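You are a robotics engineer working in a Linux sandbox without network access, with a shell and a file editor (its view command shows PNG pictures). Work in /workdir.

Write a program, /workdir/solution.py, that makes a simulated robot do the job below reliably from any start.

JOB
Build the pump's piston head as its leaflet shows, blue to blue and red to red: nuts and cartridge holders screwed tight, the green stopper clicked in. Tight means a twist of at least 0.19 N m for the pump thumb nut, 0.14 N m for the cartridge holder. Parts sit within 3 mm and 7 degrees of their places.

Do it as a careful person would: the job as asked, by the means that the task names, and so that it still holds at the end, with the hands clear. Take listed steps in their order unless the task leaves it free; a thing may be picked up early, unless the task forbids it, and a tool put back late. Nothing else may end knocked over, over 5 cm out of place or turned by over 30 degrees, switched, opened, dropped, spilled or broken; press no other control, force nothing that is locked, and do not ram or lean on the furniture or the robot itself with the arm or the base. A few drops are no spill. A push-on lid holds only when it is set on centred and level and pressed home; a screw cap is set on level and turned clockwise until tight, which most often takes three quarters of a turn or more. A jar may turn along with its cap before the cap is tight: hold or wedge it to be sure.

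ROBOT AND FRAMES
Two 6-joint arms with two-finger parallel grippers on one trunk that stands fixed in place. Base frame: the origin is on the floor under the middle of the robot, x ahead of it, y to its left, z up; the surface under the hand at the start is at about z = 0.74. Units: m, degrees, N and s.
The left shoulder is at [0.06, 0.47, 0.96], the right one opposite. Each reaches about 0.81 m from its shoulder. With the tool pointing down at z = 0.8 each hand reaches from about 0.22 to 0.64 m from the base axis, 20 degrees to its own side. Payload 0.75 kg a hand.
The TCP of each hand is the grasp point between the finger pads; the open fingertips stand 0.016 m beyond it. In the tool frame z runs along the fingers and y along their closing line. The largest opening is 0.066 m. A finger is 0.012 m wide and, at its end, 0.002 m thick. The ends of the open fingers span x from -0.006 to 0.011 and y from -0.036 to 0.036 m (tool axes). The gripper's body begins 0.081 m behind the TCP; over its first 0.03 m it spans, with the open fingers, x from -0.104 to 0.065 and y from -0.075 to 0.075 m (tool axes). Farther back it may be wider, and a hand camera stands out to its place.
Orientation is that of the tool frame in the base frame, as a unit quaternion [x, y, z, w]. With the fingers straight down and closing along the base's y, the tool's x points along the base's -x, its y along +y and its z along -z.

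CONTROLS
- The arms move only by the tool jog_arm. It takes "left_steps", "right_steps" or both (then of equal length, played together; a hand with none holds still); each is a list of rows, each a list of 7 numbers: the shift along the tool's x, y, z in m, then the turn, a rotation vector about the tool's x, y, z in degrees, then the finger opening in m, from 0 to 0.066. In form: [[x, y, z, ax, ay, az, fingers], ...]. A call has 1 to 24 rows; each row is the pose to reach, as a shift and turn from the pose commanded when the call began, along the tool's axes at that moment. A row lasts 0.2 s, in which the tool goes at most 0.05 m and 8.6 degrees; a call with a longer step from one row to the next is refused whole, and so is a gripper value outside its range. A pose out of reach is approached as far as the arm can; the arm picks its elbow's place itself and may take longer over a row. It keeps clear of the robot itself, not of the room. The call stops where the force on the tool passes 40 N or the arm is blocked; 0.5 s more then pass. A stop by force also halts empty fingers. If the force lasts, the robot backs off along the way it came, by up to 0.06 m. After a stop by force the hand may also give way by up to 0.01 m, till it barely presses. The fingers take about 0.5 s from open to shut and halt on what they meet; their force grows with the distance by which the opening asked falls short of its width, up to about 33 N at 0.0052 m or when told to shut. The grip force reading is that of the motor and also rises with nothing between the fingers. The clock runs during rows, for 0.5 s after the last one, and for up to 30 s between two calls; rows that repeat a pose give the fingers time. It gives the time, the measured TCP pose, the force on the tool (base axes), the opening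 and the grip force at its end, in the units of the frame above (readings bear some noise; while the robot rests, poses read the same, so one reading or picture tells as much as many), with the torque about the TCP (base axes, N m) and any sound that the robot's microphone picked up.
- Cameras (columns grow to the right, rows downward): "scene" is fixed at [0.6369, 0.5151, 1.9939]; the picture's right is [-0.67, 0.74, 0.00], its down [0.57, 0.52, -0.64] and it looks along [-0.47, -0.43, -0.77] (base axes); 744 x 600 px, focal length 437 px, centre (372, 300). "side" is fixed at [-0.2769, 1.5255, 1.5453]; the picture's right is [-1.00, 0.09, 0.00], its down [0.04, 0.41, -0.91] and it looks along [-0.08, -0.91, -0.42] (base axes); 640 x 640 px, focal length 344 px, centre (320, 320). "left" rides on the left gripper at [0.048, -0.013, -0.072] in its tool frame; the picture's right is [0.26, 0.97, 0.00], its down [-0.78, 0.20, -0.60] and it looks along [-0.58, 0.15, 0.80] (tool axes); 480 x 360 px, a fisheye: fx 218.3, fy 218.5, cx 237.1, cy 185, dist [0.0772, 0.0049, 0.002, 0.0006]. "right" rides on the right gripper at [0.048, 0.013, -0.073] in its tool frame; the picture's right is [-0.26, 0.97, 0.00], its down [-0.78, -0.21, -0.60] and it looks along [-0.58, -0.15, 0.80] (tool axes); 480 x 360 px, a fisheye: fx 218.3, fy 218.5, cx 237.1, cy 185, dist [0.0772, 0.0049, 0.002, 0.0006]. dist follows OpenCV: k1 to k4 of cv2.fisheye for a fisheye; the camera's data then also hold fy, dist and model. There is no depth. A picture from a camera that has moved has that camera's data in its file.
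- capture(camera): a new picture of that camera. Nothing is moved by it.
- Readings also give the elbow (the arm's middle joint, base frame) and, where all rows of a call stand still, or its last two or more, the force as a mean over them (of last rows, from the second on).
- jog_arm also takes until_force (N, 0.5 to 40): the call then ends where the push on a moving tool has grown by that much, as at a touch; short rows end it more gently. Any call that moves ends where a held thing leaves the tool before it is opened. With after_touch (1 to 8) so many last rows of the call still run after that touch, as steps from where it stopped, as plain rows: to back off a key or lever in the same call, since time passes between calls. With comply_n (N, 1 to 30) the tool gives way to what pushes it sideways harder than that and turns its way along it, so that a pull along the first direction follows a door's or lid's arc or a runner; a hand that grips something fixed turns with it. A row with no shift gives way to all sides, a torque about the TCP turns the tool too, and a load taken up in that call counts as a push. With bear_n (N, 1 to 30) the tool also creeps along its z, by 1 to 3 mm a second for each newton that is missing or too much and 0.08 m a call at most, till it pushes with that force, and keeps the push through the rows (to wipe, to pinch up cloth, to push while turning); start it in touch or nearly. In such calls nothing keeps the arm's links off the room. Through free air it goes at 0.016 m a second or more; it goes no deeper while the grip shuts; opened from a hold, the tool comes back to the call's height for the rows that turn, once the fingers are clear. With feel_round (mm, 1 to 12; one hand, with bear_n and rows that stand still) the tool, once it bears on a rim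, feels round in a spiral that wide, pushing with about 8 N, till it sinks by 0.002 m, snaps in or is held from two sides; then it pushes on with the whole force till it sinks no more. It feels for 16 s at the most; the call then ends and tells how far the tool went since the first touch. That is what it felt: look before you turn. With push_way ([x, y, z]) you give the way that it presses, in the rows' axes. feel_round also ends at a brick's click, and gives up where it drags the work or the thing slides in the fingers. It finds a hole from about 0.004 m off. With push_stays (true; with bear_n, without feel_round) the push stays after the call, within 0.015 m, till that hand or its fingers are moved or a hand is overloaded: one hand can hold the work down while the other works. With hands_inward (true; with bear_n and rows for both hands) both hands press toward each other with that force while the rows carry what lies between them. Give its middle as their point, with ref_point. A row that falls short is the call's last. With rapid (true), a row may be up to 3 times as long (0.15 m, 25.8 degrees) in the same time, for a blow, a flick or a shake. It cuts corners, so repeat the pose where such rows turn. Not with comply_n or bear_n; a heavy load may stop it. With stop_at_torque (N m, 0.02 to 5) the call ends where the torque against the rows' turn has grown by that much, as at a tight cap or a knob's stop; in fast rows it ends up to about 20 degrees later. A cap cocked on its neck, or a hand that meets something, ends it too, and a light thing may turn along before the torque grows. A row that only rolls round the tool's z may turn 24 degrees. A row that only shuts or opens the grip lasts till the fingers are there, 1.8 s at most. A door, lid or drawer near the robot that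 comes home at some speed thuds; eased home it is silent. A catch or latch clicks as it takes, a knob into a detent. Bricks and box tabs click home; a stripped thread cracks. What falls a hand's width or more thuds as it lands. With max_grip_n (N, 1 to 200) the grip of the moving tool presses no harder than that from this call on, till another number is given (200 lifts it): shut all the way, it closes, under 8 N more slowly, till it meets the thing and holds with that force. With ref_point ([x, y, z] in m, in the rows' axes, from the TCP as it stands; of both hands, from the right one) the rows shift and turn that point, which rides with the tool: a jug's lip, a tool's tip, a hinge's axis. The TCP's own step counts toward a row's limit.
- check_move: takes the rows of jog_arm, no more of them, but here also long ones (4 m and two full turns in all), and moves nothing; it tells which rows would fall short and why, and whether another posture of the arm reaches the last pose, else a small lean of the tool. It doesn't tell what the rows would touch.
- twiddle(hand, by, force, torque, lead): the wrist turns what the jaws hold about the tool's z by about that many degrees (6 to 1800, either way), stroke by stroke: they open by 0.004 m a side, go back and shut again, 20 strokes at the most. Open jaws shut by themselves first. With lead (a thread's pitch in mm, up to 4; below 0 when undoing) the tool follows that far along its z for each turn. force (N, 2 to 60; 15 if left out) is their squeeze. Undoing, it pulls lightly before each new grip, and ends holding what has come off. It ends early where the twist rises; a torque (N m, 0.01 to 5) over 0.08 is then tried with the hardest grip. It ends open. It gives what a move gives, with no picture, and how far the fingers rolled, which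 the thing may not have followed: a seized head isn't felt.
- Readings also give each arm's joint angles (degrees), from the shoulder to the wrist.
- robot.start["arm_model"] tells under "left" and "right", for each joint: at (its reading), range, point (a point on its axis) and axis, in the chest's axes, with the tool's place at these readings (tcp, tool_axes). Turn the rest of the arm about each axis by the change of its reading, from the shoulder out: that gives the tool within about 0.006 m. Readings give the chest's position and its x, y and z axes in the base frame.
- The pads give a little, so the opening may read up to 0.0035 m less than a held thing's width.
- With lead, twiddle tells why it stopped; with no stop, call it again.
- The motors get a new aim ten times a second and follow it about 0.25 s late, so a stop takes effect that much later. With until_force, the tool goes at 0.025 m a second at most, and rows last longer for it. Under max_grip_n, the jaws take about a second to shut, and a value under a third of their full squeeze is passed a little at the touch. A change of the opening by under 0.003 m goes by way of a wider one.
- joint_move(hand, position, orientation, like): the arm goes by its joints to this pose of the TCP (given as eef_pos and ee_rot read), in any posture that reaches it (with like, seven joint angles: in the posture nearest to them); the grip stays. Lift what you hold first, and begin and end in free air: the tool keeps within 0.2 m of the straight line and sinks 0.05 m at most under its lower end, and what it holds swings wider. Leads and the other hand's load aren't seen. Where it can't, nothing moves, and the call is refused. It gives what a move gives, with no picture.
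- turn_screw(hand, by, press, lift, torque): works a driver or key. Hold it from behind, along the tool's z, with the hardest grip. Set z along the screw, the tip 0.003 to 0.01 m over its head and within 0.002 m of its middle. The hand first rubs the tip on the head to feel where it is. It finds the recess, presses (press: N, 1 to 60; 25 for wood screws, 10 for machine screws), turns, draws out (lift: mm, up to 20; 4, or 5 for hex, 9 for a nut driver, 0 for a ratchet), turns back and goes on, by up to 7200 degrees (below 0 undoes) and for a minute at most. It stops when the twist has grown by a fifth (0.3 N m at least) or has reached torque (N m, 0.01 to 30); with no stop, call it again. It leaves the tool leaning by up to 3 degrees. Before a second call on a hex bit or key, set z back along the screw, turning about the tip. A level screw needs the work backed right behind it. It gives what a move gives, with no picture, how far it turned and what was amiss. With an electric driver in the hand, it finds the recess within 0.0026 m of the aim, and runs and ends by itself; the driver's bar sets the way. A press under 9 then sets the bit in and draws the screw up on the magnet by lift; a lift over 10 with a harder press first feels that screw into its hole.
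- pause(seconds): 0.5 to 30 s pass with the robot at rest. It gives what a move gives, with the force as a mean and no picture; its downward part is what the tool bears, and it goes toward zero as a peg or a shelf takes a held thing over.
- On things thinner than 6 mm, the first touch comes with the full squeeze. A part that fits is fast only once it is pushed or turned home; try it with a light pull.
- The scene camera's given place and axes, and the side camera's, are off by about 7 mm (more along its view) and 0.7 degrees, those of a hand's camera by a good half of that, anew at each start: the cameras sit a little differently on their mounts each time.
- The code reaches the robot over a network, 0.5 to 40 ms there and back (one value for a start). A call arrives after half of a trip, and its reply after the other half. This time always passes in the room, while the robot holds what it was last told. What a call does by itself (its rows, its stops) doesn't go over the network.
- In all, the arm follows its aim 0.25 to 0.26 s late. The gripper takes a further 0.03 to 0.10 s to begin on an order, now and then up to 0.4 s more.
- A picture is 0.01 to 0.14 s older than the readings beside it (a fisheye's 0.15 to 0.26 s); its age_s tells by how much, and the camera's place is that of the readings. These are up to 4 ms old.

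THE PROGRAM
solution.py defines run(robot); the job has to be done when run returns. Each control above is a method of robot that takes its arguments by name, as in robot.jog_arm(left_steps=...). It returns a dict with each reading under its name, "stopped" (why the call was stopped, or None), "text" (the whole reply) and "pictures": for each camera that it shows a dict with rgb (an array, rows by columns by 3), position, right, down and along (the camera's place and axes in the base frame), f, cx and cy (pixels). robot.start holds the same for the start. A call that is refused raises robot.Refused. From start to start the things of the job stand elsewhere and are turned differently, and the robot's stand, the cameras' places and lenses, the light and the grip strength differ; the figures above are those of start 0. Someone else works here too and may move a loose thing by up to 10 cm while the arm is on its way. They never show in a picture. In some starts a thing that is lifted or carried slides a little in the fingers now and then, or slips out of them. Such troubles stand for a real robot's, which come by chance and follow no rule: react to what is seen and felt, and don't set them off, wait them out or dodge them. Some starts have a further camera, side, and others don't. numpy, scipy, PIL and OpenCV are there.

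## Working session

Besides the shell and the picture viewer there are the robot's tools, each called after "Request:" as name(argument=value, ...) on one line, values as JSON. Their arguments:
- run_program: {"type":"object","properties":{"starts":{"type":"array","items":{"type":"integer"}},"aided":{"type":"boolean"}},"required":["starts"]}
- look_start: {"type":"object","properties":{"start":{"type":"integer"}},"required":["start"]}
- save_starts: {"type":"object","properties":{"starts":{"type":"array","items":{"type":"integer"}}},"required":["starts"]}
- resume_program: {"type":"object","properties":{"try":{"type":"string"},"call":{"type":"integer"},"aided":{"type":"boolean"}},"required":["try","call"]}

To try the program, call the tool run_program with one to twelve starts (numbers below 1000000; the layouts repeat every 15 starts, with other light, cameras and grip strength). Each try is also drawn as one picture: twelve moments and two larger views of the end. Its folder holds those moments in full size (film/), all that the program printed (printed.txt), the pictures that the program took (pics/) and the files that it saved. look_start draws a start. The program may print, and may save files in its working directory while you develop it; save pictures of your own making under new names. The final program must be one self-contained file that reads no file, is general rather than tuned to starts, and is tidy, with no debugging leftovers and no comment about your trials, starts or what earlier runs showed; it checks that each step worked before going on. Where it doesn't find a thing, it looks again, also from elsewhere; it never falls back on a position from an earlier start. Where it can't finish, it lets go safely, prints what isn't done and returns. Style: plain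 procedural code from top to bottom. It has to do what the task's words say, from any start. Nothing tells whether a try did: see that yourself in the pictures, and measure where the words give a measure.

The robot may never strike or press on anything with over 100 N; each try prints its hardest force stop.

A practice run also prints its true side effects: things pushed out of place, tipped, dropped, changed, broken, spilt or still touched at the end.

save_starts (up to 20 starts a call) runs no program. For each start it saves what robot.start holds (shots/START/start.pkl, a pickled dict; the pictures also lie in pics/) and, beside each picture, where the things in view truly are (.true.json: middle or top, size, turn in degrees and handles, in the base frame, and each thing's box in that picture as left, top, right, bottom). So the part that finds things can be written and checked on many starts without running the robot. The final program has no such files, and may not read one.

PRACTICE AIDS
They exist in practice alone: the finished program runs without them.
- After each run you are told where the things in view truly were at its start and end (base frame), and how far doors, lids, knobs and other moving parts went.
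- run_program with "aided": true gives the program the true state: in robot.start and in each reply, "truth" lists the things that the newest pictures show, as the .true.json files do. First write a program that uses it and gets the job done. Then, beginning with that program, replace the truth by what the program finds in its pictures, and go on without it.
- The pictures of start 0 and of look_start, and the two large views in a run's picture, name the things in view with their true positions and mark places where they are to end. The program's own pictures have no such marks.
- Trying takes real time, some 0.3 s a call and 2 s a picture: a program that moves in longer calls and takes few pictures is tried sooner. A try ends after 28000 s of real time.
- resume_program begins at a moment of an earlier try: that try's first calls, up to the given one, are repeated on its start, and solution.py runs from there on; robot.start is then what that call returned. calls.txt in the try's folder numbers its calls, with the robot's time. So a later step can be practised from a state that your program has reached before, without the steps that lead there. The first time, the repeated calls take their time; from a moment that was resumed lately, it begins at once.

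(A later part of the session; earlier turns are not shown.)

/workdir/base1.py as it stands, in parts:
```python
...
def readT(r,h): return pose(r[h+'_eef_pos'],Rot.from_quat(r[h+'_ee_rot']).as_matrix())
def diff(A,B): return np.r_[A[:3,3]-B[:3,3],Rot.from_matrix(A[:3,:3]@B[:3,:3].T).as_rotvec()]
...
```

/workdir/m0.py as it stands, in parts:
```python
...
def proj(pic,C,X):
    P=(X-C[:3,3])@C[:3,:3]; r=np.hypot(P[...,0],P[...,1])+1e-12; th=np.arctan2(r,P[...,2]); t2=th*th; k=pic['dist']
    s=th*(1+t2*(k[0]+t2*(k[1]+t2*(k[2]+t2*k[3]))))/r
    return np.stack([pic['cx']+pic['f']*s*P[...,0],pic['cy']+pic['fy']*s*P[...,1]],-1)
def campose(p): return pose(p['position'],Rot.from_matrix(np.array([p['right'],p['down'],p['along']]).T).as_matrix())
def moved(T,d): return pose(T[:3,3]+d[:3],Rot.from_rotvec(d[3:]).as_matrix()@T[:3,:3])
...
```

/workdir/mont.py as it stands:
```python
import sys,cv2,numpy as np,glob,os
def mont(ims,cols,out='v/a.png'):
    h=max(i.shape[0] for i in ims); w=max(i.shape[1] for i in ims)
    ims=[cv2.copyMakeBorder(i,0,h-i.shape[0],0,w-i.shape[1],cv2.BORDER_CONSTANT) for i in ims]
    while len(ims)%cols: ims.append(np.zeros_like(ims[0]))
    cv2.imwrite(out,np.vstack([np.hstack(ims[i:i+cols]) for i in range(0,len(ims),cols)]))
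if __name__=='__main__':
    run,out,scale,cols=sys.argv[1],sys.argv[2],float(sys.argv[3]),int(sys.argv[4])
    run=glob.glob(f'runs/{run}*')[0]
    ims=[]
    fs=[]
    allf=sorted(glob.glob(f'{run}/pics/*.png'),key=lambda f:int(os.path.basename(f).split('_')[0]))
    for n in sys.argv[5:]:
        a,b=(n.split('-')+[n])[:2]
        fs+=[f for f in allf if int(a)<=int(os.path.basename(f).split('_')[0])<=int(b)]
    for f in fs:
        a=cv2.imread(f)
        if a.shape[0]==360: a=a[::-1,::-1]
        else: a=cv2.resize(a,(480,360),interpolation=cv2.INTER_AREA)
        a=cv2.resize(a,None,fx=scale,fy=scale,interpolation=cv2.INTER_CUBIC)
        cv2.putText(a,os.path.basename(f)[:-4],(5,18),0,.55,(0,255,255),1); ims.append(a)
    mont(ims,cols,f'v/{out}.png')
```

View /workdir/v/a.png

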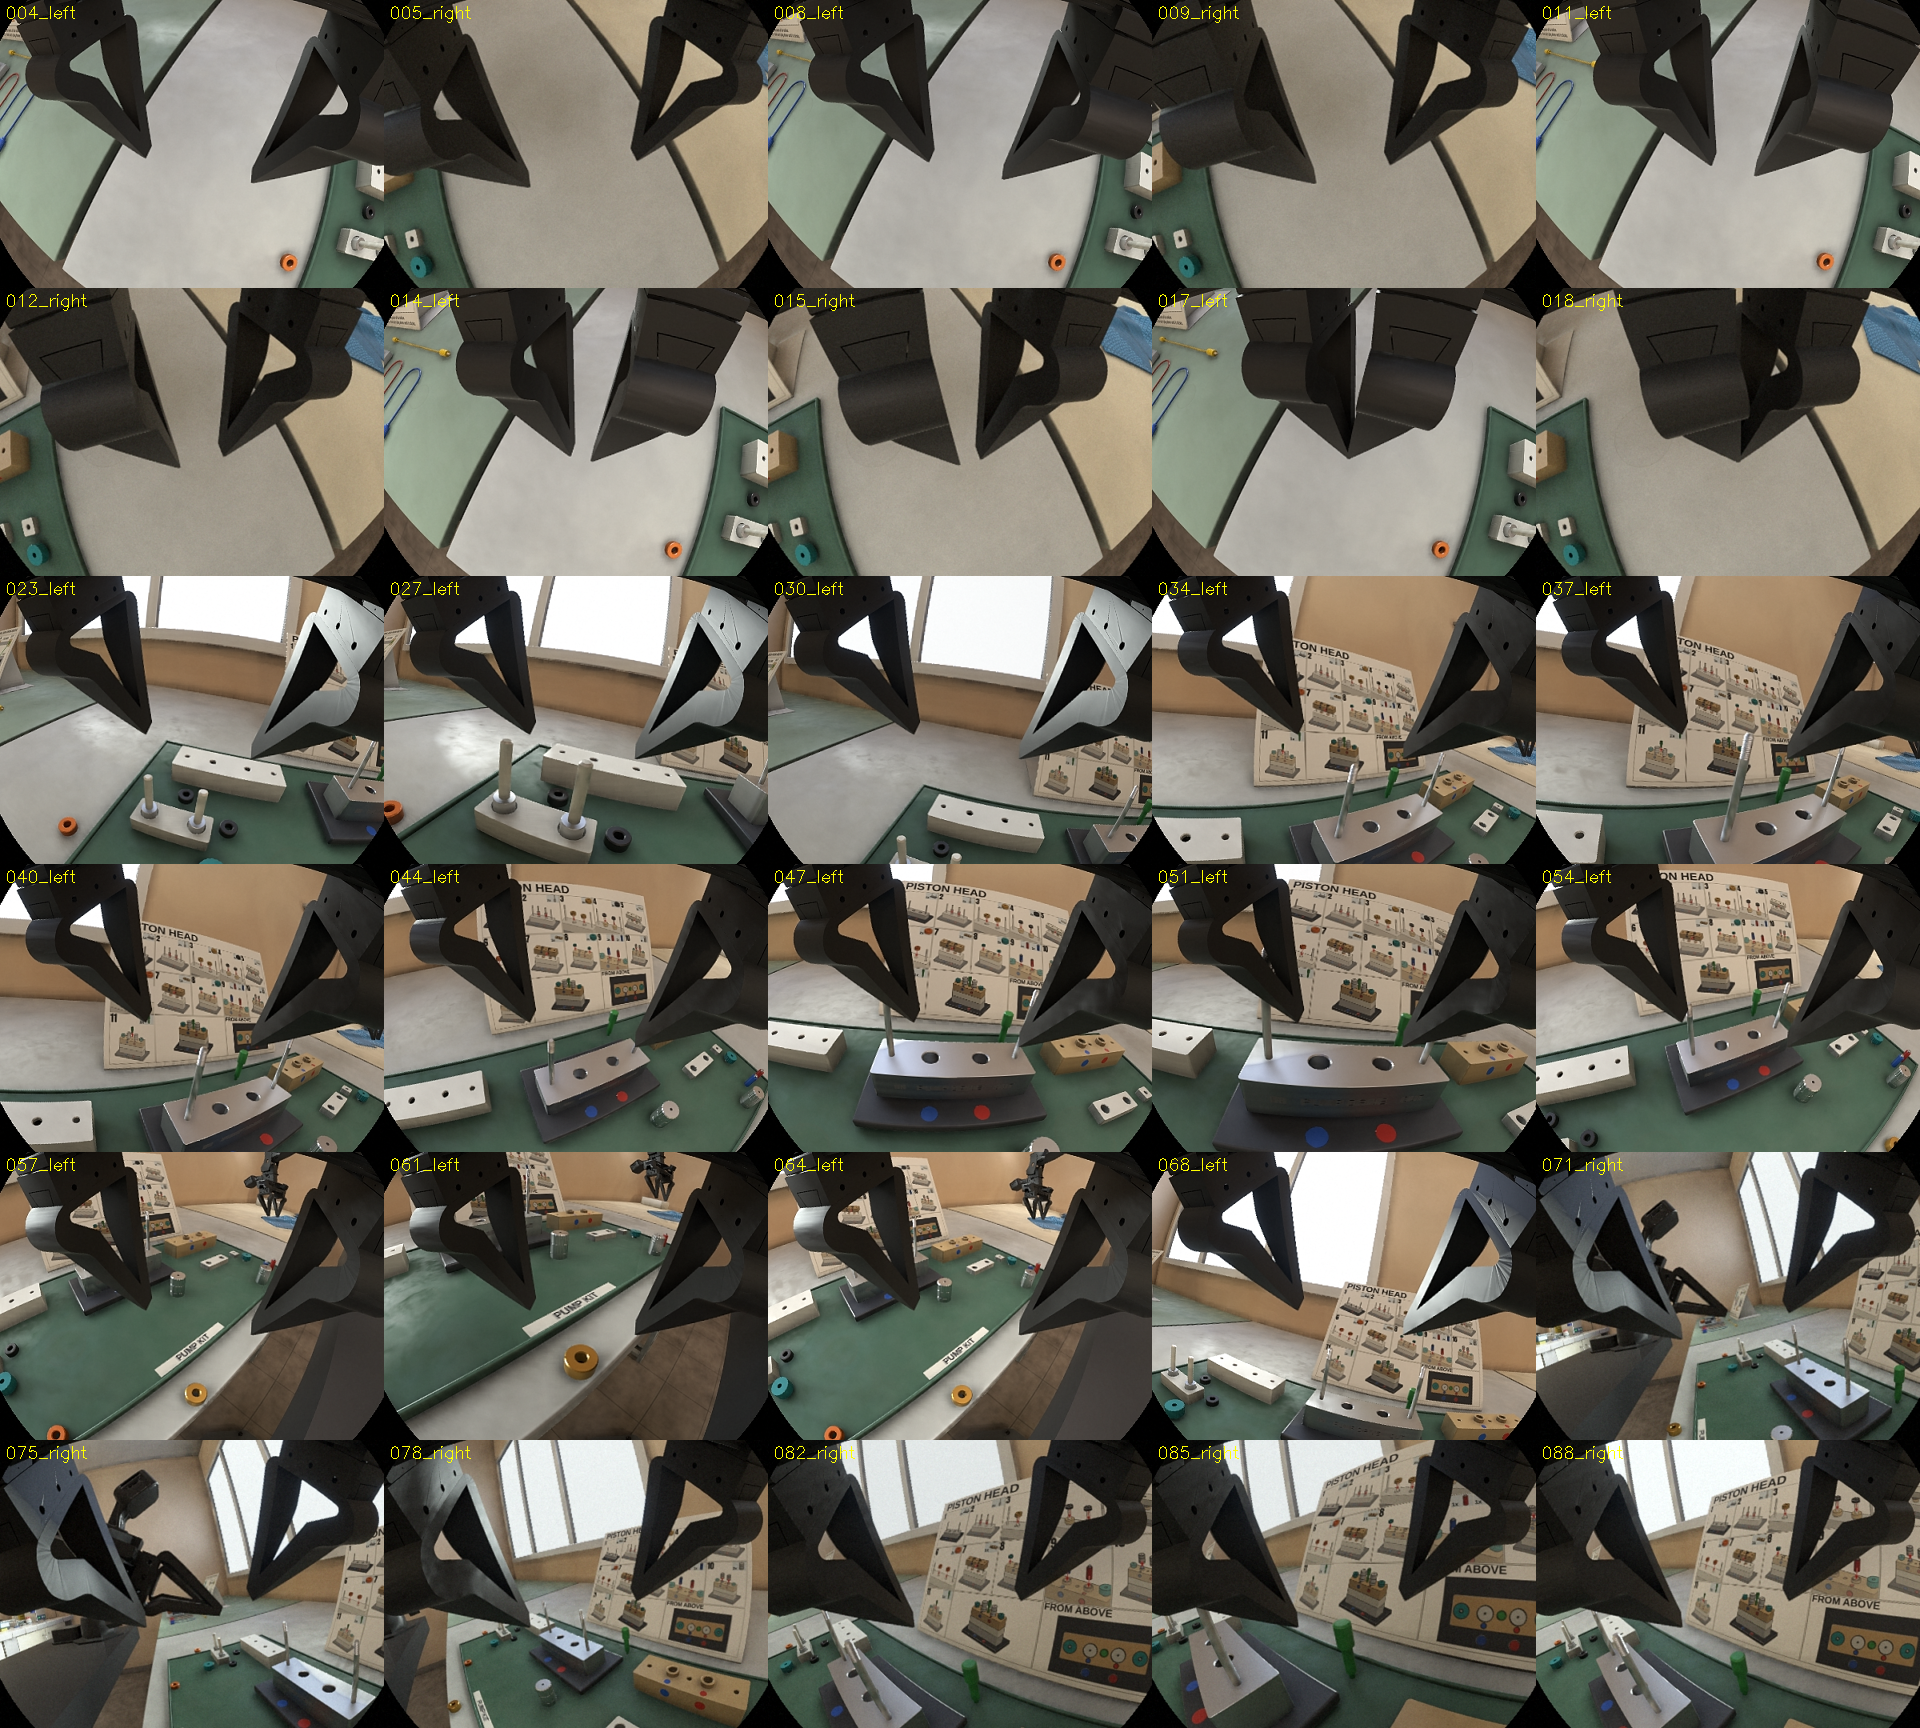

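```bash
cd /workdir; python3 - <<'EOF'
import cv2,numpy as np
from mont import mont
def c(n,y0,x0,h,w,s,g=1):
    a=cv2.imread(f'runs/005_start0/pics/{n}.png')[::-1,::-1][y0:y0+h,x0:x0+w]
    return cv2.resize((255*(a/255)**g).astype('u1'),None,fx=s,fy=s,interpolation=cv2.INTER_CUBIC)
mont([c('075_right',125,135,100,100,5,.6),c('037_left',180,215,100,100,5),c('027_left',215,200,125,125,4),c('061_left',220,205,83,83,6),c('085_right',215,200,100,100,5),c('051_left',205,180,125,125,4)],3)
ims=[]
for n in ('004_left','011_left'):
    a=cv2.imread(f'runs/005_start0/pics/{n}.png'); ims.append(cv2.resize((255*(a/255)**.55).astype('u1')[110:],None,fx=3,fy=3,interpolation=cv2.INTER_CUBIC))
mont(ims,1,'v/b.png')
EOF
```

```text
(no output)
```

View /workdir/v/a.png

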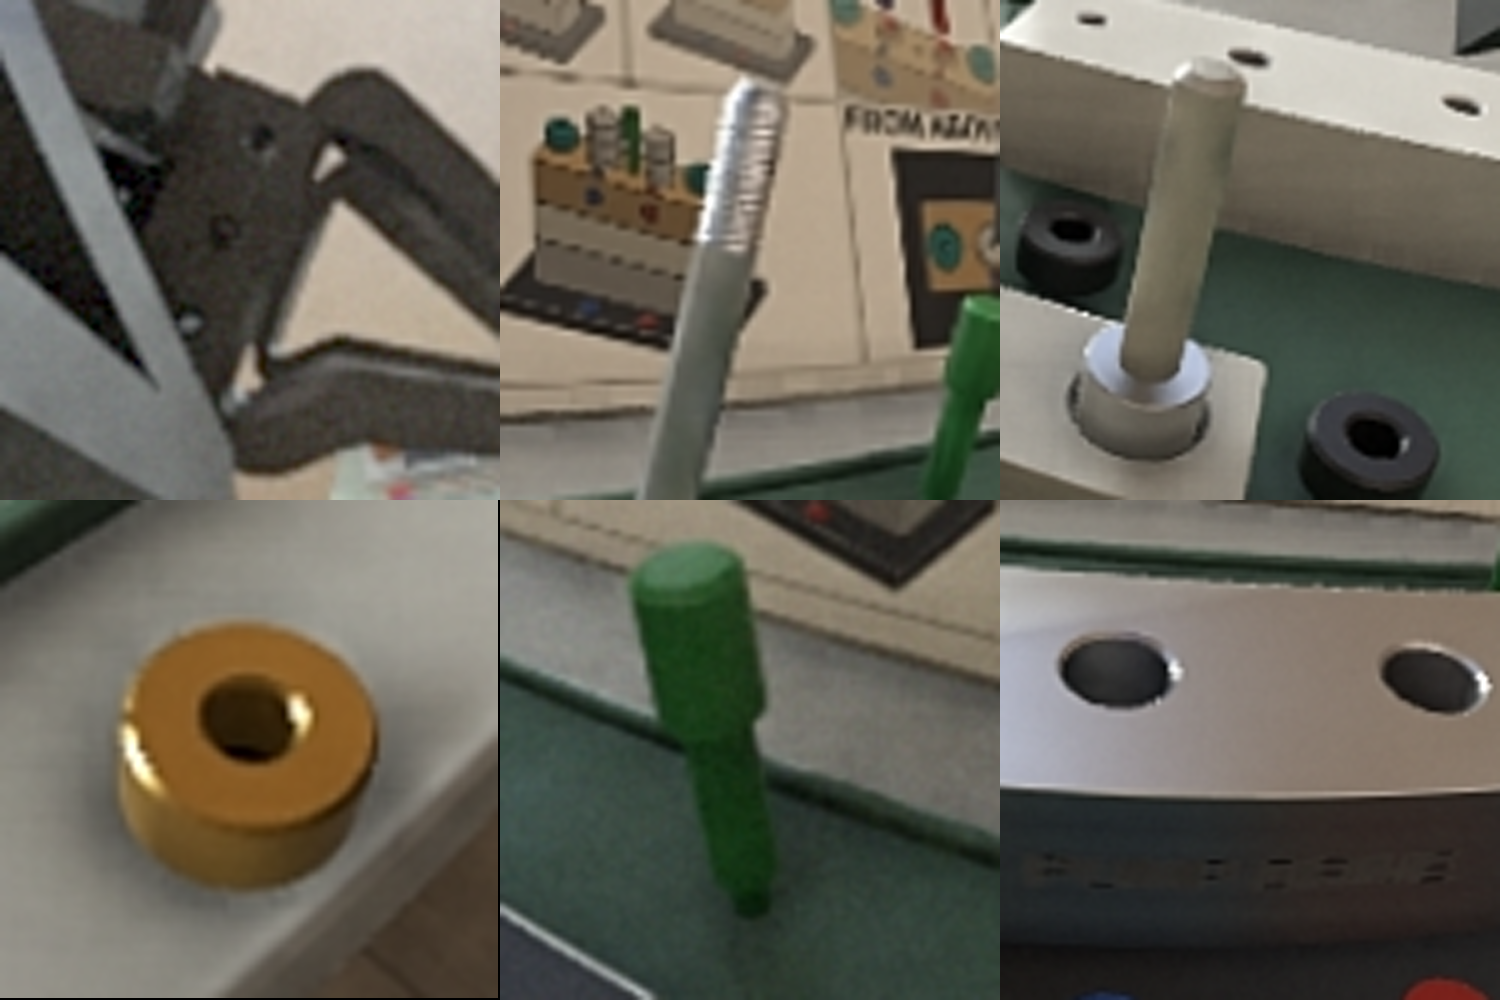

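View /workdir/v/b.png

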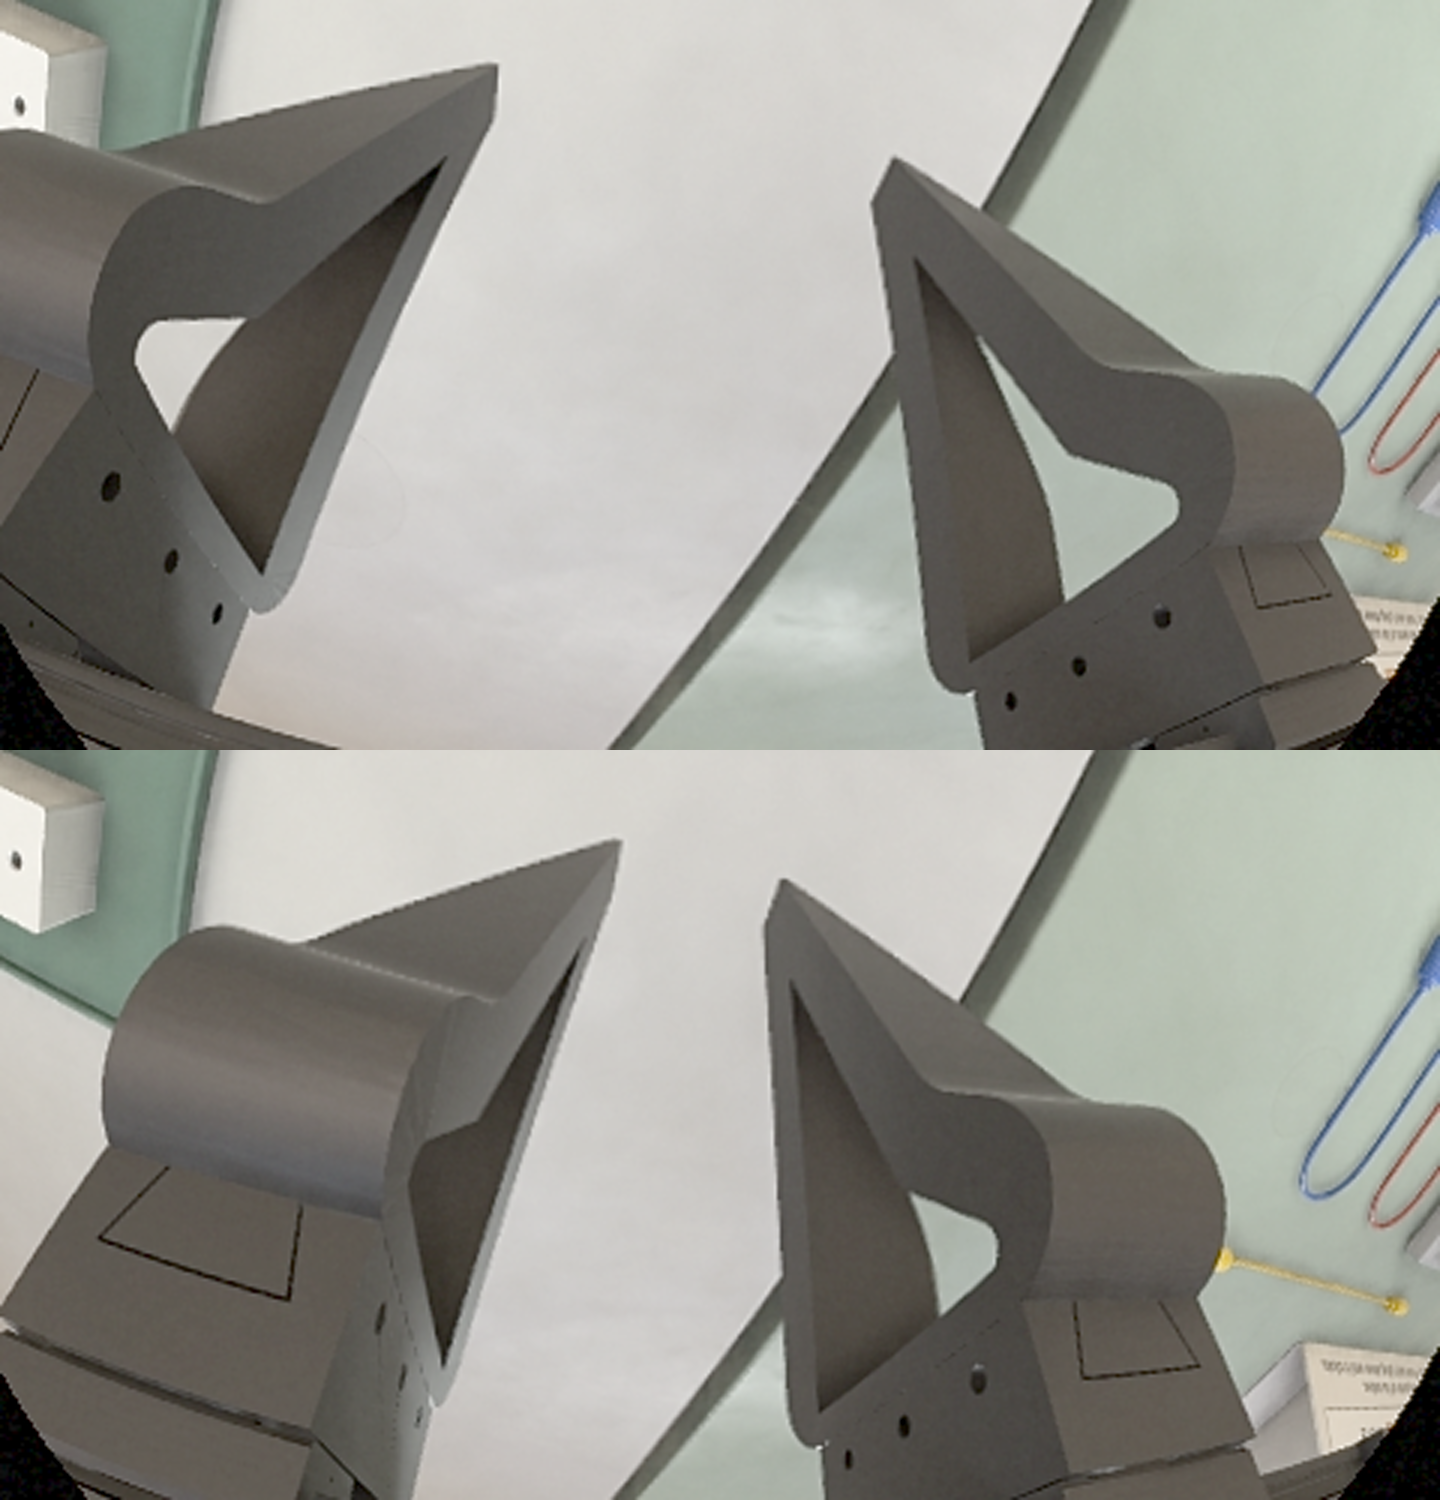

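```bash
cd /workdir; cat > m1.py <<'EOF'
from m0 import *
import json
pic=json.load(open('runs/005_start0/pics/004_left.json'))
d=pickle.load(open('shots/0/start.pkl','rb')); M=np.linalg.inv(readT(d,'left'))@campose(d['pictures']['left'])
st,log=pickle.load(open('runs/005_start2/log.pkl','rb')); print([(r['left_grip_width'],r['left_grasp_force']) for n,k,r,c in log if n=='jog_arm'])
obs=dict(A=[(497,64),(893,157),(622,90),(782,128)],B=[(494,118),(872,203),(613,155),(765,178)],C=[(447,158),(916,257),(585,190),(790,228)],D=[(262,575),(969,660),(444,620),(819,660)],E=[(248,318),(1072,455),(482,370),(912,443)],F=[(275,204),(1100,362),(496,253),(935,337)],G=[(92,390),(1210,547),(381,468),(1023,553)],H=[None,(1321,541),(108,396),(1197,548)],I=[None,(1205,372),None,(1090,352)],h1=[(111,486),(1162,616),(381,568),(979,630)],h2=[(171,561),(1079,665),(403,632),(904,677)],h3=[(217,613),(1011,701),(419,665),(848,709)],J=[(262,612),(960,693),None,(812,697)],J2=[(297,578),(928,660),None,(787,665)],K=[None,(1265,688),(310,680),(1085,712)],K2=[None,(1377,655),(0,565),(1252,685)],T=[(90,330),(1236,460),None,(1053,460)],T2=[(190,186),(1190,380),None,(1000,352)],T3=[None,(1346,460),None,(1227,465)])
W=[(-1,.066),(1,.066),(-1,.026),(1,.026)]
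def f(v):
    C=moved(M,v[:6]); r=[v[:3]/.003,v[3:6]/.007]
    for i,o in enumerate(obs.values()):
        p=v[6+3*i:9+3*i]
        for (s,w),uv in zip(W,o):
            if uv: r.append(proj(pic,C,np.array([p[0],s*(w/2+p[1]),p[2]]))-((np.array(uv)+.5)/3-.5+[0,110]))
    return np.concatenate(r)
s=least_squares(f,np.r_[np.zeros(6),np.tile([0,0,-.02],len(obs))],loss='soft_l1'); print(s.x[:6],s.fun.std())
for i,k in enumerate(obs): print(k,s.x[6+3*i:9+3*i]*1e3)
EOF
python3 m1.py
```

```text
[(0.066, 0.2), (0.045, 0.0), (0.026, 0.1), (0.012, 0.1), (0.0, 26.1), (0.0655, 0.1)]
[ 0.      0.0016 -0.     -0.0018  0.      0.0036] 1.5977723145655893
A [ 2.2353  0.3029 21.4221]
B [-7.01   -0.1637 19.9336]
C [-3.9697  1.8755  2.2086]
D [-23.6691   7.2898 -50.316 ]
E [  5.7862   5.5655 -39.9162]
F [ 12.7612   6.0393 -33.4402]
G [ 13.1274   7.8293 -54.3996]
H [ 12.8212  26.6919 -54.372 ]
I [ 10.1784  29.0403 -29.1191]
h1 [  5.6621   7.9443 -57.1304]
h2 [ -6.1914   7.7672 -57.2011]
h3 [-18.2349   7.785  -56.9731]
J [-27.3058   7.4348 -53.3701]
J2 [-31.9101   6.6013 -47.4985]
K [ 12.9901   7.8914 -66.2676]
K2 [ 12.2789  26.9199 -66.1144]
T [ 18.7897   7.8527 -50.7327]
T2 [ 21.0224   5.1154 -42.9862]
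T3 [ 19.2868  26.5246 -50.1707]
```

```bash
cd /workdir; mkdir -p src; cat > src/10_maths.py <<'EOF'
"""Builds the pump's piston head in the leaflet's order.

The hand cameras locate themselves on the kit tray's edges, which also teaches each arm where it
truly is. Every part is found, gripped with the lean that its place needs, lined up in the views
of both hands, set in and checked before the next one is fetched. Units are metres and radians,
except where a name or a comment says millimetres or degrees.
"""
import itertools
from types import SimpleNamespace

import cv2
import numpy as np
from scipy.spatial.transform import Rotation

DEG = np.pi / 180
MM = 0.001
UP = np.array([0.0, 0.0, 1.0])
HANDS = ("left", "right")
OTHER = {"left": "right", "right": "left"}
SIDE = {"left": 1, "right": -1}

# What is known of the robot and of the things on the table; run() fills it in.
cell = SimpleNamespace()


# ---------------------------------------------------------------- poses

def rot_x(a):
    c, s = np.cos(a), np.sin(a)
    return np.array([[1, 0, 0], [0, c, -s], [0, s, c]])


def rot_y(a):
    c, s = np.cos(a), np.sin(a)
    return np.array([[c, 0, s], [0, 1, 0], [-s, 0, c]])


def rot_z(a):
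    c, s = np.cos(a), np.sin(a)
    return np.array([[c, -s, 0], [s, c, 0], [0, 0, 1]])


def turn_matrix(vector):
    return cv2.Rodrigues(np.array(vector, float))[0]


def turn_vector(matrix):
    return Rotation.from_matrix(matrix).as_rotvec()


def pose(position=(0, 0, 0), axes=np.eye(3)):
    T = np.eye(4)
    T[:3, :3], T[:3, 3] = axes, position
    return T


def inverse(T):
    return pose(-T[:3, 3] @ T[:3, :3], T[:3, :3].T)


def carried(T, points):
    """Points of the frame T, given in the frame that T stands in."""
    return np.asarray(points) @ T[:3, :3].T + T[:3, 3]


def within(T, points):
    """Points as the frame T sees them."""
    return (np.asarray(points) - T[:3, 3]) @ T[:3, :3]


def shifted(T, shift):
    return pose(T[:3, 3] + shift, T[:3, :3])


def moved(T, step):
    """T shifted by step[:3] and turned about its own origin by the vector step[3:]."""
    return pose(T[:3, 3] + step[:3], turn_matrix(step[3:]) @ T[:3, :3])


def step_between(start, end):
    return np.r_[end[:3, 3] - start[:3, 3], turn_vector(end[:3, :3] @ start[:3, :3].T)]


def swung(T, centre, angle):
    """T turned about the vertical through centre."""
    return pose(centre, rot_z(angle)) @ shifted(T, -np.asarray(centre))


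def heading(vector):
    return np.arctan2(vector[1], vector[0])


def wrapped(angle):
    return (angle + np.pi) % (2 * np.pi) - np.pi


def tilt(T):
    return np.arccos(np.clip(T[2, 2], -1, 1))


def length(vectors):
    return np.linalg.norm(vectors, axis=-1)


def unit(vectors):
    return vectors / (length(vectors)[..., None] + 1e-12)


def spread(mm, degrees):
    """Covariance of a pose step from its standard deviations."""
    return np.diag(np.r_[np.broadcast_to(mm, 3) * MM, np.broadcast_to(degrees, 3) * DEG] ** 2)


def respread(axes, covariance):
    """A covariance given along these axes, in the frame that they stand in."""
    both = np.kron(np.eye(2), axes)
    return both @ covariance @ both.T

EOF
cat > src/20_shapes.py <<'EOF'

# ---------------------------------------------------------------- shapes

def shape(boxes=(), lathes=(), rings=(), lines=(), outline=()):
    """Edges and solids of a thing, from millimetres.

    boxes: x0, x1, y0, y1, z0, z1; outline: boxes of which only the contour shows;
    lathes: x, y and a profile of (radius, z); rings: centre, radius, axis; lines: two ends.
    """
    edges, cones, solids = [], [], []

    def add(points, ways, faces=np.zeros(6)):
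        n = len(points)
        edges.append(np.c_[points, np.broadcast_to(ways, (n, 3)), np.tile(faces, (n, 1)), np.full(n, len(edges))])

    def add_line(a, b, faces=np.zeros(6)):
        size = length(b - a)
        n = max(2, int(size / np.clip(size / 100, 0.8 * MM, 3 * MM)))
        add(a + np.outer((np.arange(n) + 1) / (n + 1), b - a), unit(b - a), faces)

    def add_ring(centre, radius, axis):
        angles = np.linspace(0, 2 * np.pi, max(12, int(7 * radius / MM)), endpoint=False)[:, None]
        a, b = np.eye(3)[(axis + 1) % 3], np.eye(3)[(axis + 2) % 3]
        add(centre + radius * (np.cos(angles) * a + np.sin(angles) * b), np.cos(angles) * b - np.sin(angles) * a)

    for index, box in enumerate([*boxes, *outline]):
        low, high = np.reshape(box, (3, 2)).T * MM
        centre, half = (low + high) / 2, (high - low) / 2
        solids.append(np.r_[centre, half])
        for axis, i, j in itertools.product(range(3), (-1, 1), (-1, 1)):
            along, a, b = np.eye(3)[axis], i * np.eye(3)[(axis + 1) % 3], j * np.eye(3)[(axis + 2) % 3]
            add_line(centre + (a + b - along) * half, centre + (a + b + along) * half,
                     np.r_[a, b] * (index >= len(boxes)))
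    for x, y, profile in lathes:
        for (r0, z0), (r1, z1) in zip(profile, profile[1:]):
            if z1 > z0:
                cones.append(np.array([x, y, z0, z1, r0, r1]) * MM)
    for centre, radius, axis in rings:
        add_ring(np.array(centre) * MM, radius * MM, axis)
    for a, b in lines:
        add_line(np.array(a) * MM, np.array(b) * MM)
    return SimpleNamespace(edges=np.vstack(edges), boxes=np.reshape(solids, (-1, 6)), cones=np.reshape(cones, (-1, 6)))

EOF
cat > src/40_edges.py <<'EOF'

# ---------------------------------------------------------------- fitting shapes to pictures

def project(view, points):
    """Pixels at which a fisheye view shows points."""
    local = within(view.C, points)
    radius = np.hypot(local[..., 0], local[..., 1]) + 1e-12
    angle = np.arctan2(radius, local[..., 2])
    bent = angle * np.polyval([*view.dist[::-1], 1], np.minimum(angle, 1.6) ** 2)
    return view.centre + view.focal * local[..., :2] * (bent / radius)[..., None]


def sight(view, pixels):
    """Directions in which a view looks at pixels."""
    flat = (np.asarray(pixels, float) - view.centre) / view.focal
    angles = np.linspace(0, 1.6, 400)
    angle = np.interp(length(flat), angles * np.polyval([*view.dist[::-1], 1], angles ** 2), angles)[..., None]
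    return np.concatenate([unit(flat) * np.sin(angle), np.cos(angle)], -1) @ view.C[:3, :3].T


def sample(image, pixels):
    """Bilinear samples at a table of pixels; zero outside the picture."""
    pixels = np.asarray(pixels, np.float32)
    return cv2.remap(image, pixels[..., 0], pixels[..., 1], cv2.INTER_LINEAR)


def hidden(eye, points, bodies, shrink=0.4 * MM):
    """Tells for each point whether a body stands between it and the eye."""
    covered = np.zeros(len(points), bool)
    for body in bodies:
        start = within(body.T, eye)
        ray = within(body.T, points) - start + 1e-12
        for box in body.shape.boxes:
            a, b = (box[:3] - box[3:] + shrink - start) / ray, (box[:3] + box[3:] - shrink - start) / ray
            covered |= np.maximum(np.minimum(a, b).max(1), 0) < np.minimum(np.maximum(a, b).min(1), 1)
        flat = ray[:, 0] ** 2 + ray[:, 1] ** 2
        for x, y, z0, z1, r0, r1 in body.shape.cones:
            offset = start[:2] - (x, y)
            middle = -(ray[:, :2] @ offset) / flat
            half = np.sqrt(np.maximum(middle ** 2 - (offset @ offset - (min(r0, r1) - shrink) ** 2) / flat, 0))
            a, b = (z0 + shrink - start[2]) / ray[:, 2], (z1 - shrink - start[2]) / ray[:, 2]
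            covered |= (np.maximum(np.maximum(middle - half, np.minimum(a, b)), 0)
                        < np.minimum(np.minimum(middle + half, np.maximum(a, b)), 1))
    return covered


def contours(body, eye):
    """Points, directions and numbers of the edges that a body turns to the eye."""
    local = within(body.T, eye)
    edges = body.shape.edges
    towards = local - edges[:, :3]
    edges = edges[~(((towards * edges[:, 6:9]).sum(1) > 0) & ((towards * edges[:, 9:12]).sum(1) > 0))]
    points, ways, numbers = [edges[:, :3]], [edges[:, 3:6]], [edges[:, 12]]
    for index, (x, y, z0, z1, r0, r1) in enumerate(body.shape.cones):
        ratio = (r0 + (r1 - r0) * (local[2] - z0) / (z1 - z0)) / length(local[:2] - (x, y))
        for side in (-1, 1) if abs(ratio) < 0.9 else ():
            angle = heading(local[:2] - (x, y)) + side * np.arccos(ratio)
            a, b = (np.array([x + r * np.cos(angle), y + r * np.sin(angle), z]) for r, z in ((r0, z0), (r1, z1)))
            n = max(2, int((z1 - z0) / MM))
            points.append(a + np.outer((np.arange(n) + 0.5) / n, b - a))
            ways.append(np.tile(unit(b - a), (n, 1)))
            numbers.append(np.full(n, 500 + 2 * index + (side > 0)))
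    return carried(body.T, np.vstack(points)), np.vstack(ways) @ body.T[:3, :3].T, np.concatenate(numbers)


def visible_edges(view, bodies, blockers, spacing):
    """Edge points of the bodies that the view shows, about spacing pixels apart."""
    eye = view.C[:3, 3]
    found = [contours(body, eye) for body in bodies]
    points, ways = np.vstack([f[0] for f in found]), np.vstack([f[1] for f in found])
    numbers = np.concatenate([f[2] + 1000 * i for i, f in enumerate(found)])
    pixels = project(view, points)
    run = np.cumsum(np.minimum(length(np.diff(pixels, axis=0, prepend=pixels[:1])), spacing)) // spacing
    keep = np.flatnonzero((np.diff(run, prepend=-1) > 0) & (sample(view.clear, pixels[None])[0] > 0.99))
    keep = keep[~hidden(eye, points[keep], bodies)]
    keep = keep[~hidden(eye, points[keep], blockers, -0.3 * MM)]
    return points[keep], ways[keep], numbers[keep]


def edge_responses(view, points, ways, reach):
    """How sharply the picture changes across each edge point, in half-pixel steps out to reach."""
    pixels = project(view, points)
    along = unit(project(view, points + 1e-4 * ways) - pixels)
    across = along[:, ::-1] * (1, -1)
    line = pixels[:, None] + np.arange(-2 * reach - 1, 2 * reach + 2)[:, None] / 2 * across[:, None]
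    profile = sum(sample(view.image, line + shift * along[:, None]) for shift in (-1.2, 0, 1.2)) / 3
    response = length(profile[:, 2:] - profile[:, :-2]) / view.grain
    return pixels, across, response, sample(view.clear, line[:, 1:-1]) > 0.5


def edge_peaks(response, clear, reach):
    """Offsets and merits of the strongest few edges along each line."""
    before, here, after = response[:, :-2], response[:, 1:-1], response[:, 2:]
    strength = np.where((here > before) & (here >= after) & clear[:, 1:-1], here, 0)
    offset = (np.arange(here.shape[1]) + 1 + 0.5 * (after - before) / np.maximum(2 * here - before - after, 1e-6)) / 2
    best = np.argsort(-strength, axis=1)[:, :2 + reach // 3]
    strength = np.take_along_axis(strength, best, 1)
    merit = strength ** 2 / (strength ** 2 + 4) * (strength > 1) * (strength / (strength[:, :1] + 1e-6)) ** 0.35
    return np.clip(np.take_along_axis(offset, best, 1) - reach, -reach, reach), merit


def register(sets, centre, mean, covariance, reach):
    """The small rigid step about centre that lays edge points onto the edges in their pictures.

    sets holds (view, points, directions). Several guesses drawn from the prior are refined together
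    and the best one is kept. Gives the step, its covariance and each point's merit.
    """
    slopes, offsets, merits = [], [], []
    for view, points, ways in sets:
        pixels, across, response, clear = edge_responses(view, points, ways, reach)
        slope = np.stack([((project(view, points + 1e-5 * e) - pixels) * across).sum(1) / 1e-5 for e in np.eye(3)], 1)
        slopes.append(np.c_[slope, np.cross(points - centre, slope)])
        offset, merit = edge_peaks(response, clear, reach)
        offsets.append(offset)
        merits.append(merit)
    root = np.linalg.cholesky(covariance)
    slope, merit = np.vstack(slopes), np.vstack(merits).astype(np.float32)
    offset = (np.vstack(offsets) - (slope @ mean)[:, None]).astype(np.float32)
    slope = slope @ root
    outer = (slope[:, :, None] * slope[:, None, :]).reshape(-1, 36)
    # Neighbouring points share their errors, so many points count for less than their number.
    trust = 1 / (0.25 + len(slope) / 250)
    guesses = np.linalg.solve(root, -mean)[None]
    widths = [1.5, 1.0, 0.7, 0.7]
    if reach > 4:
        guesses = np.vstack([guesses, np.random.default_rng(0).normal(size=(10 * reach, 6))])
        widths = [reach / 5 + 1, reach / 6 + 1, reach / 10 + 1, 1.5] + widths
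    rows = np.arange(len(slope))
    for width in widths:
        miss = offset - (guesses @ slope.T).astype(np.float32)[:, :, None]
        fits = merit * np.exp(np.float32(-0.5 / width ** 2) * miss ** 2)
        weight, aim = fits.max(2), offset[rows, fits.argmax(2)]
        order = np.argsort(0.5 * (guesses ** 2).sum(1) - trust * weight.sum(1))[:max(4, len(guesses) // 2)]
        weight, aim = weight[order], aim[order]
        normal = trust * (weight @ outer).reshape(-1, 6, 6) + np.eye(6)
        guesses = np.linalg.solve(normal, trust * ((weight * aim) @ slope)[:, :, None])[:, :, 0]
    return mean + root @ guesses[0], root @ np.linalg.inv(normal[0]) @ root.T, weight[0]


def fit_camera(view, landmarks, blockers, covariance, reaches=(8, 3)):
    """Corrects view.C so that the landmarks fit the picture. Sets view.spread and view.match."""
    prior = view.C
    view.spread, view.match, view.support = covariance, 0.0, 0.0
    for reach in reaches:
        points, ways, _ = visible_edges(view, landmarks, blockers, 3 if reach < 5 else 6)
        if len(points) < 15:
            return
        step, view.spread, merit = register([(view, points, ways)], view.C[:3, 3], step_between(prior, view.C),
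                                            covariance, reach)
        view.C = moved(view.C, -step)
        view.match, view.support = merit.mean(), merit.sum()


def fit_body(views, form, prior, covariance, blockers, reaches=(8, 3)):
    """Where a shape stands, from views that are located. Gives its pose, spread and match."""
    body = SimpleNamespace(shape=form, T=prior, spread=covariance, match=0.0, support=0.0)
    for reach in reaches:
        sets = [(view, *visible_edges(view, [body], blockers, 1.5 if reach < 5 else 2.5)[:2]) for view in views]
        sets = [each for each in sets if len(each[1]) > 5]
        if not sets:
            break
        step, body.spread, merit = register(sets, body.T[:3, 3], step_between(body.T, prior), covariance, reach)
        body.T, body.match, body.support = moved(body.T, step), merit.mean(), merit.sum()
    return body


def develop(picture, camera):
    """A view: the smoothed picture with its lens, its grain and the camera's pose."""
    rgb = picture["rgb"].astype(np.float32)
    view = SimpleNamespace(C=camera, focal=np.array([picture["f"], picture["fy"]]), dist=np.array(picture["dist"]),
                           centre=np.array([picture["cx"], picture["cy"]]), image=cv2.GaussianBlur(rgb, (0, 0), 0.6))
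    rows, columns = np.indices(rgb.shape[:2])
    inside = length((np.dstack([columns, rows]) - view.centre) / view.focal) < 1.13
    inside[:2], inside[-2:], inside[:, :2], inside[:, -2:] = False, False, False, False
    view.clear = inside.astype(np.float32)
    view.grain = 1.0 + 0.7 * np.median(length(np.diff(view.image[40:-40:3, 60:-60], axis=1)))
    return view

EOF
cat > m2.py <<'EOF'
# finger model fit
import pickle,json,glob
for f in ('10_maths','20_shapes','40_edges'): exec(open(f'src/{f}.py').read())
from mont import mont
from scipy.optimize import least_squares
np.set_printoptions(precision=2,suppress=True,linewidth=170)
def mount(h):
    s=SIDE[h]; A=np.array([[.256*s,.9666,0],[-.7754,.2053*s,-.5972],[-.5772,.153*s,.8021]]).T
    return pose([.0483,-.0122*s,-.0729],Rotation.from_matrix(A).as_matrix())
V=dict(A=(2.2,.3,21.4),B=(-7,-.2,20),J2=(-31.9,7,-47.5),I=(10.2,29,-29.1),A2=(2.2,1.2,21.4),C=(-4,1.9,2.2),D=(-23.7,7.3,-50.3),E=(5.8,5.6,-39.9),T=(18.8,7.8,-50.7))
names=list(V); x=np.array([V[k] for k in names],float)
LINES=[('A','B'),('B','J2'),('A2','I'),('C','D'),('C','E')]
def ends(x,w,li):
    a,b=(x[names.index(k)]+(0,w*500,0) for k in LINES[li//2]); s=np.array([1,(-1,1)[li%2],1])
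    if LINES[li//2][1]=='I': b=a+(b-a)*.75
    if LINES[li//2][1]=='J2': b=a+(b-a)*.95
    return a*s,b*s
groups=[]
for s in (2,3,5):
    st,log=pickle.load(open(f'runs/005_start{s}/log.pkl','rb'))
    for h in HANDS:
        ps=[r['pictures'][h] for n,k,r,c in log if n=='capture' and h in r['pictures']]
        groups.append((h,[(p,w) for p,w in zip(ps,(.066,.045,.026))]))
for s in (0,1,4,6,7,8,9,10,11,12,13,14):
    d=pickle.load(open(f'shots/{s}/start.pkl','rb'))
    for h in HANDS: groups.append((h,[(d['pictures'][h],.066)]))
Ms=[mount(h) for h,_ in groups]
views=[[develop(p,np.eye(4)) for p,w in g] for h,g in groups]
for it in range(5):
    obs=[]; ims=[]
    for gi,(h,g) in enumerate(groups):
        for reach in ((24,8,3) if it<2 else (3,)):
            sets=[]
            for v,(p,w) in zip(views[gi],g):
                v.C=Ms[gi]; body=SimpleNamespace(T=np.eye(4),shape=shape(lines=[ends(x,w,i) for i in range(2*len(LINES))]))
                P,U,N=visible_edges(v,[body],[],3); sets.append((v,P,U,N,w))
            step,cov,mer=register([s[:3] for s in sets],Ms[gi][:3,3],step_between(mount(h),Ms[gi]),spread(3,.4),reach)
            if reach>3: Ms[gi]=moved(Ms[gi],-step)
        for v,P,U,N,w in sets:
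            px,ac,resp,cl=edge_responses(v,P,U,3); off,me=edge_peaks(resp,cl,3); ok=me[:,0]>.5
            N=N.astype(int); E=np.array([ends(x,w,i) for i in range(2*len(LINES))])*MM
            t=length(P-E[N,0])/length(E[N,1]-E[N,0])
            obs.append((gi,v,w,N[ok],t[ok],(px+ac*off[:,:1])[ok],ac[ok]))
            if it==4 and gi<12 and w!=.045:
                im=cv2.resize((255*(v.image/255)**.6).astype('u1')[...,::-1].copy(),None,fx=1,fy=1)
                for q in px: im[int(round(q[1])),int(round(q[0]))]=(0,0,255)
                ims.append(im[100:])
    def f(p):
        xx=x+p[:x.size].reshape(-1,3); r=[p[:x.size]*.5]; MM_=[moved(Ms[i],p[x.size+6*i:x.size+6*i+6]*1e-3) for i in range(len(Ms))]
        for i,(h,g) in enumerate(groups): r.append(step_between(mount(h),MM_[i])/np.r_[[.003]*3,[.005]*3])
        Es={w:np.array([ends(xx,w,i) for i in range(2*len(LINES))])*MM for w in (.066,.045,.026)}
        for gi,v,w,N,t,q,ac in obs:
            v.C=MM_[gi]; E=Es[w]; r.append(((project(v,E[N,0]+t[:,None]*(E[N,1]-E[N,0]))-q)*ac).sum(1))
        return np.concatenate(r)
    s=least_squares(f,np.zeros(x.size+6*len(Ms)),loss='soft_l1',f_scale=.7,max_nfev=5)
    x=x+s.x[:x.size].reshape(-1,3); Ms=[moved(Ms[i],s.x[x.size+6*i:x.size+6*i+6]*1e-3) for i in range(len(Ms))]
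    print(it,np.median(np.abs(s.fun)))
for k,v in zip(names,x): print(k,v)
E=np.array([step_between(mount(h),M)/np.r_[[MM]*3,[DEG]*3] for (h,g),M in zip(groups,Ms)]); print(E[:12],E.mean(0),E.std(0))
mont(ims,4)
EOF
time python3 m2.py
```

```text
0 0.15052607731961226
1 0.13796698921926864
2 0.1419804359186191
3 0.1389233750990409
4 0.1418207042709449
A [ 2.3   0.08 18.24]
B [-2.97  0.07 18.14]
J2 [-26.67   6.59 -48.44]
I [ 16.5   22.8  -29.38]
A2 [ 6.    0.5  22.23]
C [0.58 1.98 0.14]
D [-17.85   7.04 -51.24]
E [  9.15   6.2  -42.26]
T [ 18.8   7.8 -50.7]
[[ -0.04   1.54   4.72  -0.04   0.11   0.23]
 [  5.15   4.53 -11.61  -0.75   0.11  -0.91]
 [  1.59   4.81  -4.95   0.15  -0.48   0.91]
 [ -0.49   2.52   0.77  -0.52  -0.34  -0.29]
 [ -0.15  -1.3    0.65  -0.43   0.14   0.46]
 [  1.04   0.59   0.94  -0.16   0.04   0.05]
 [  4.87   1.46  -3.09  -0.1   -0.22   0.1 ]
 [  0.05   3.87  -2.1   -0.02   0.02  -0.08]
 [  0.13  -4.11   0.04   0.06  -0.14   0.08]
 [ -1.21  -0.87   4.44   0.03   0.1    0.21]
 [ -1.28   2.9    2.52  -0.05  -0.23  -0.22]
 [ -1.21  -1.93  -0.93  -0.23   0.03   0.44]] [-0.21  0.85 -0.7  -0.05 -0.01  0.06] [2.16 2.93 5.16 0.32 0.34 0.51]
real	0m35.460s
user	0m43.412s
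sys	0m0.544s
```

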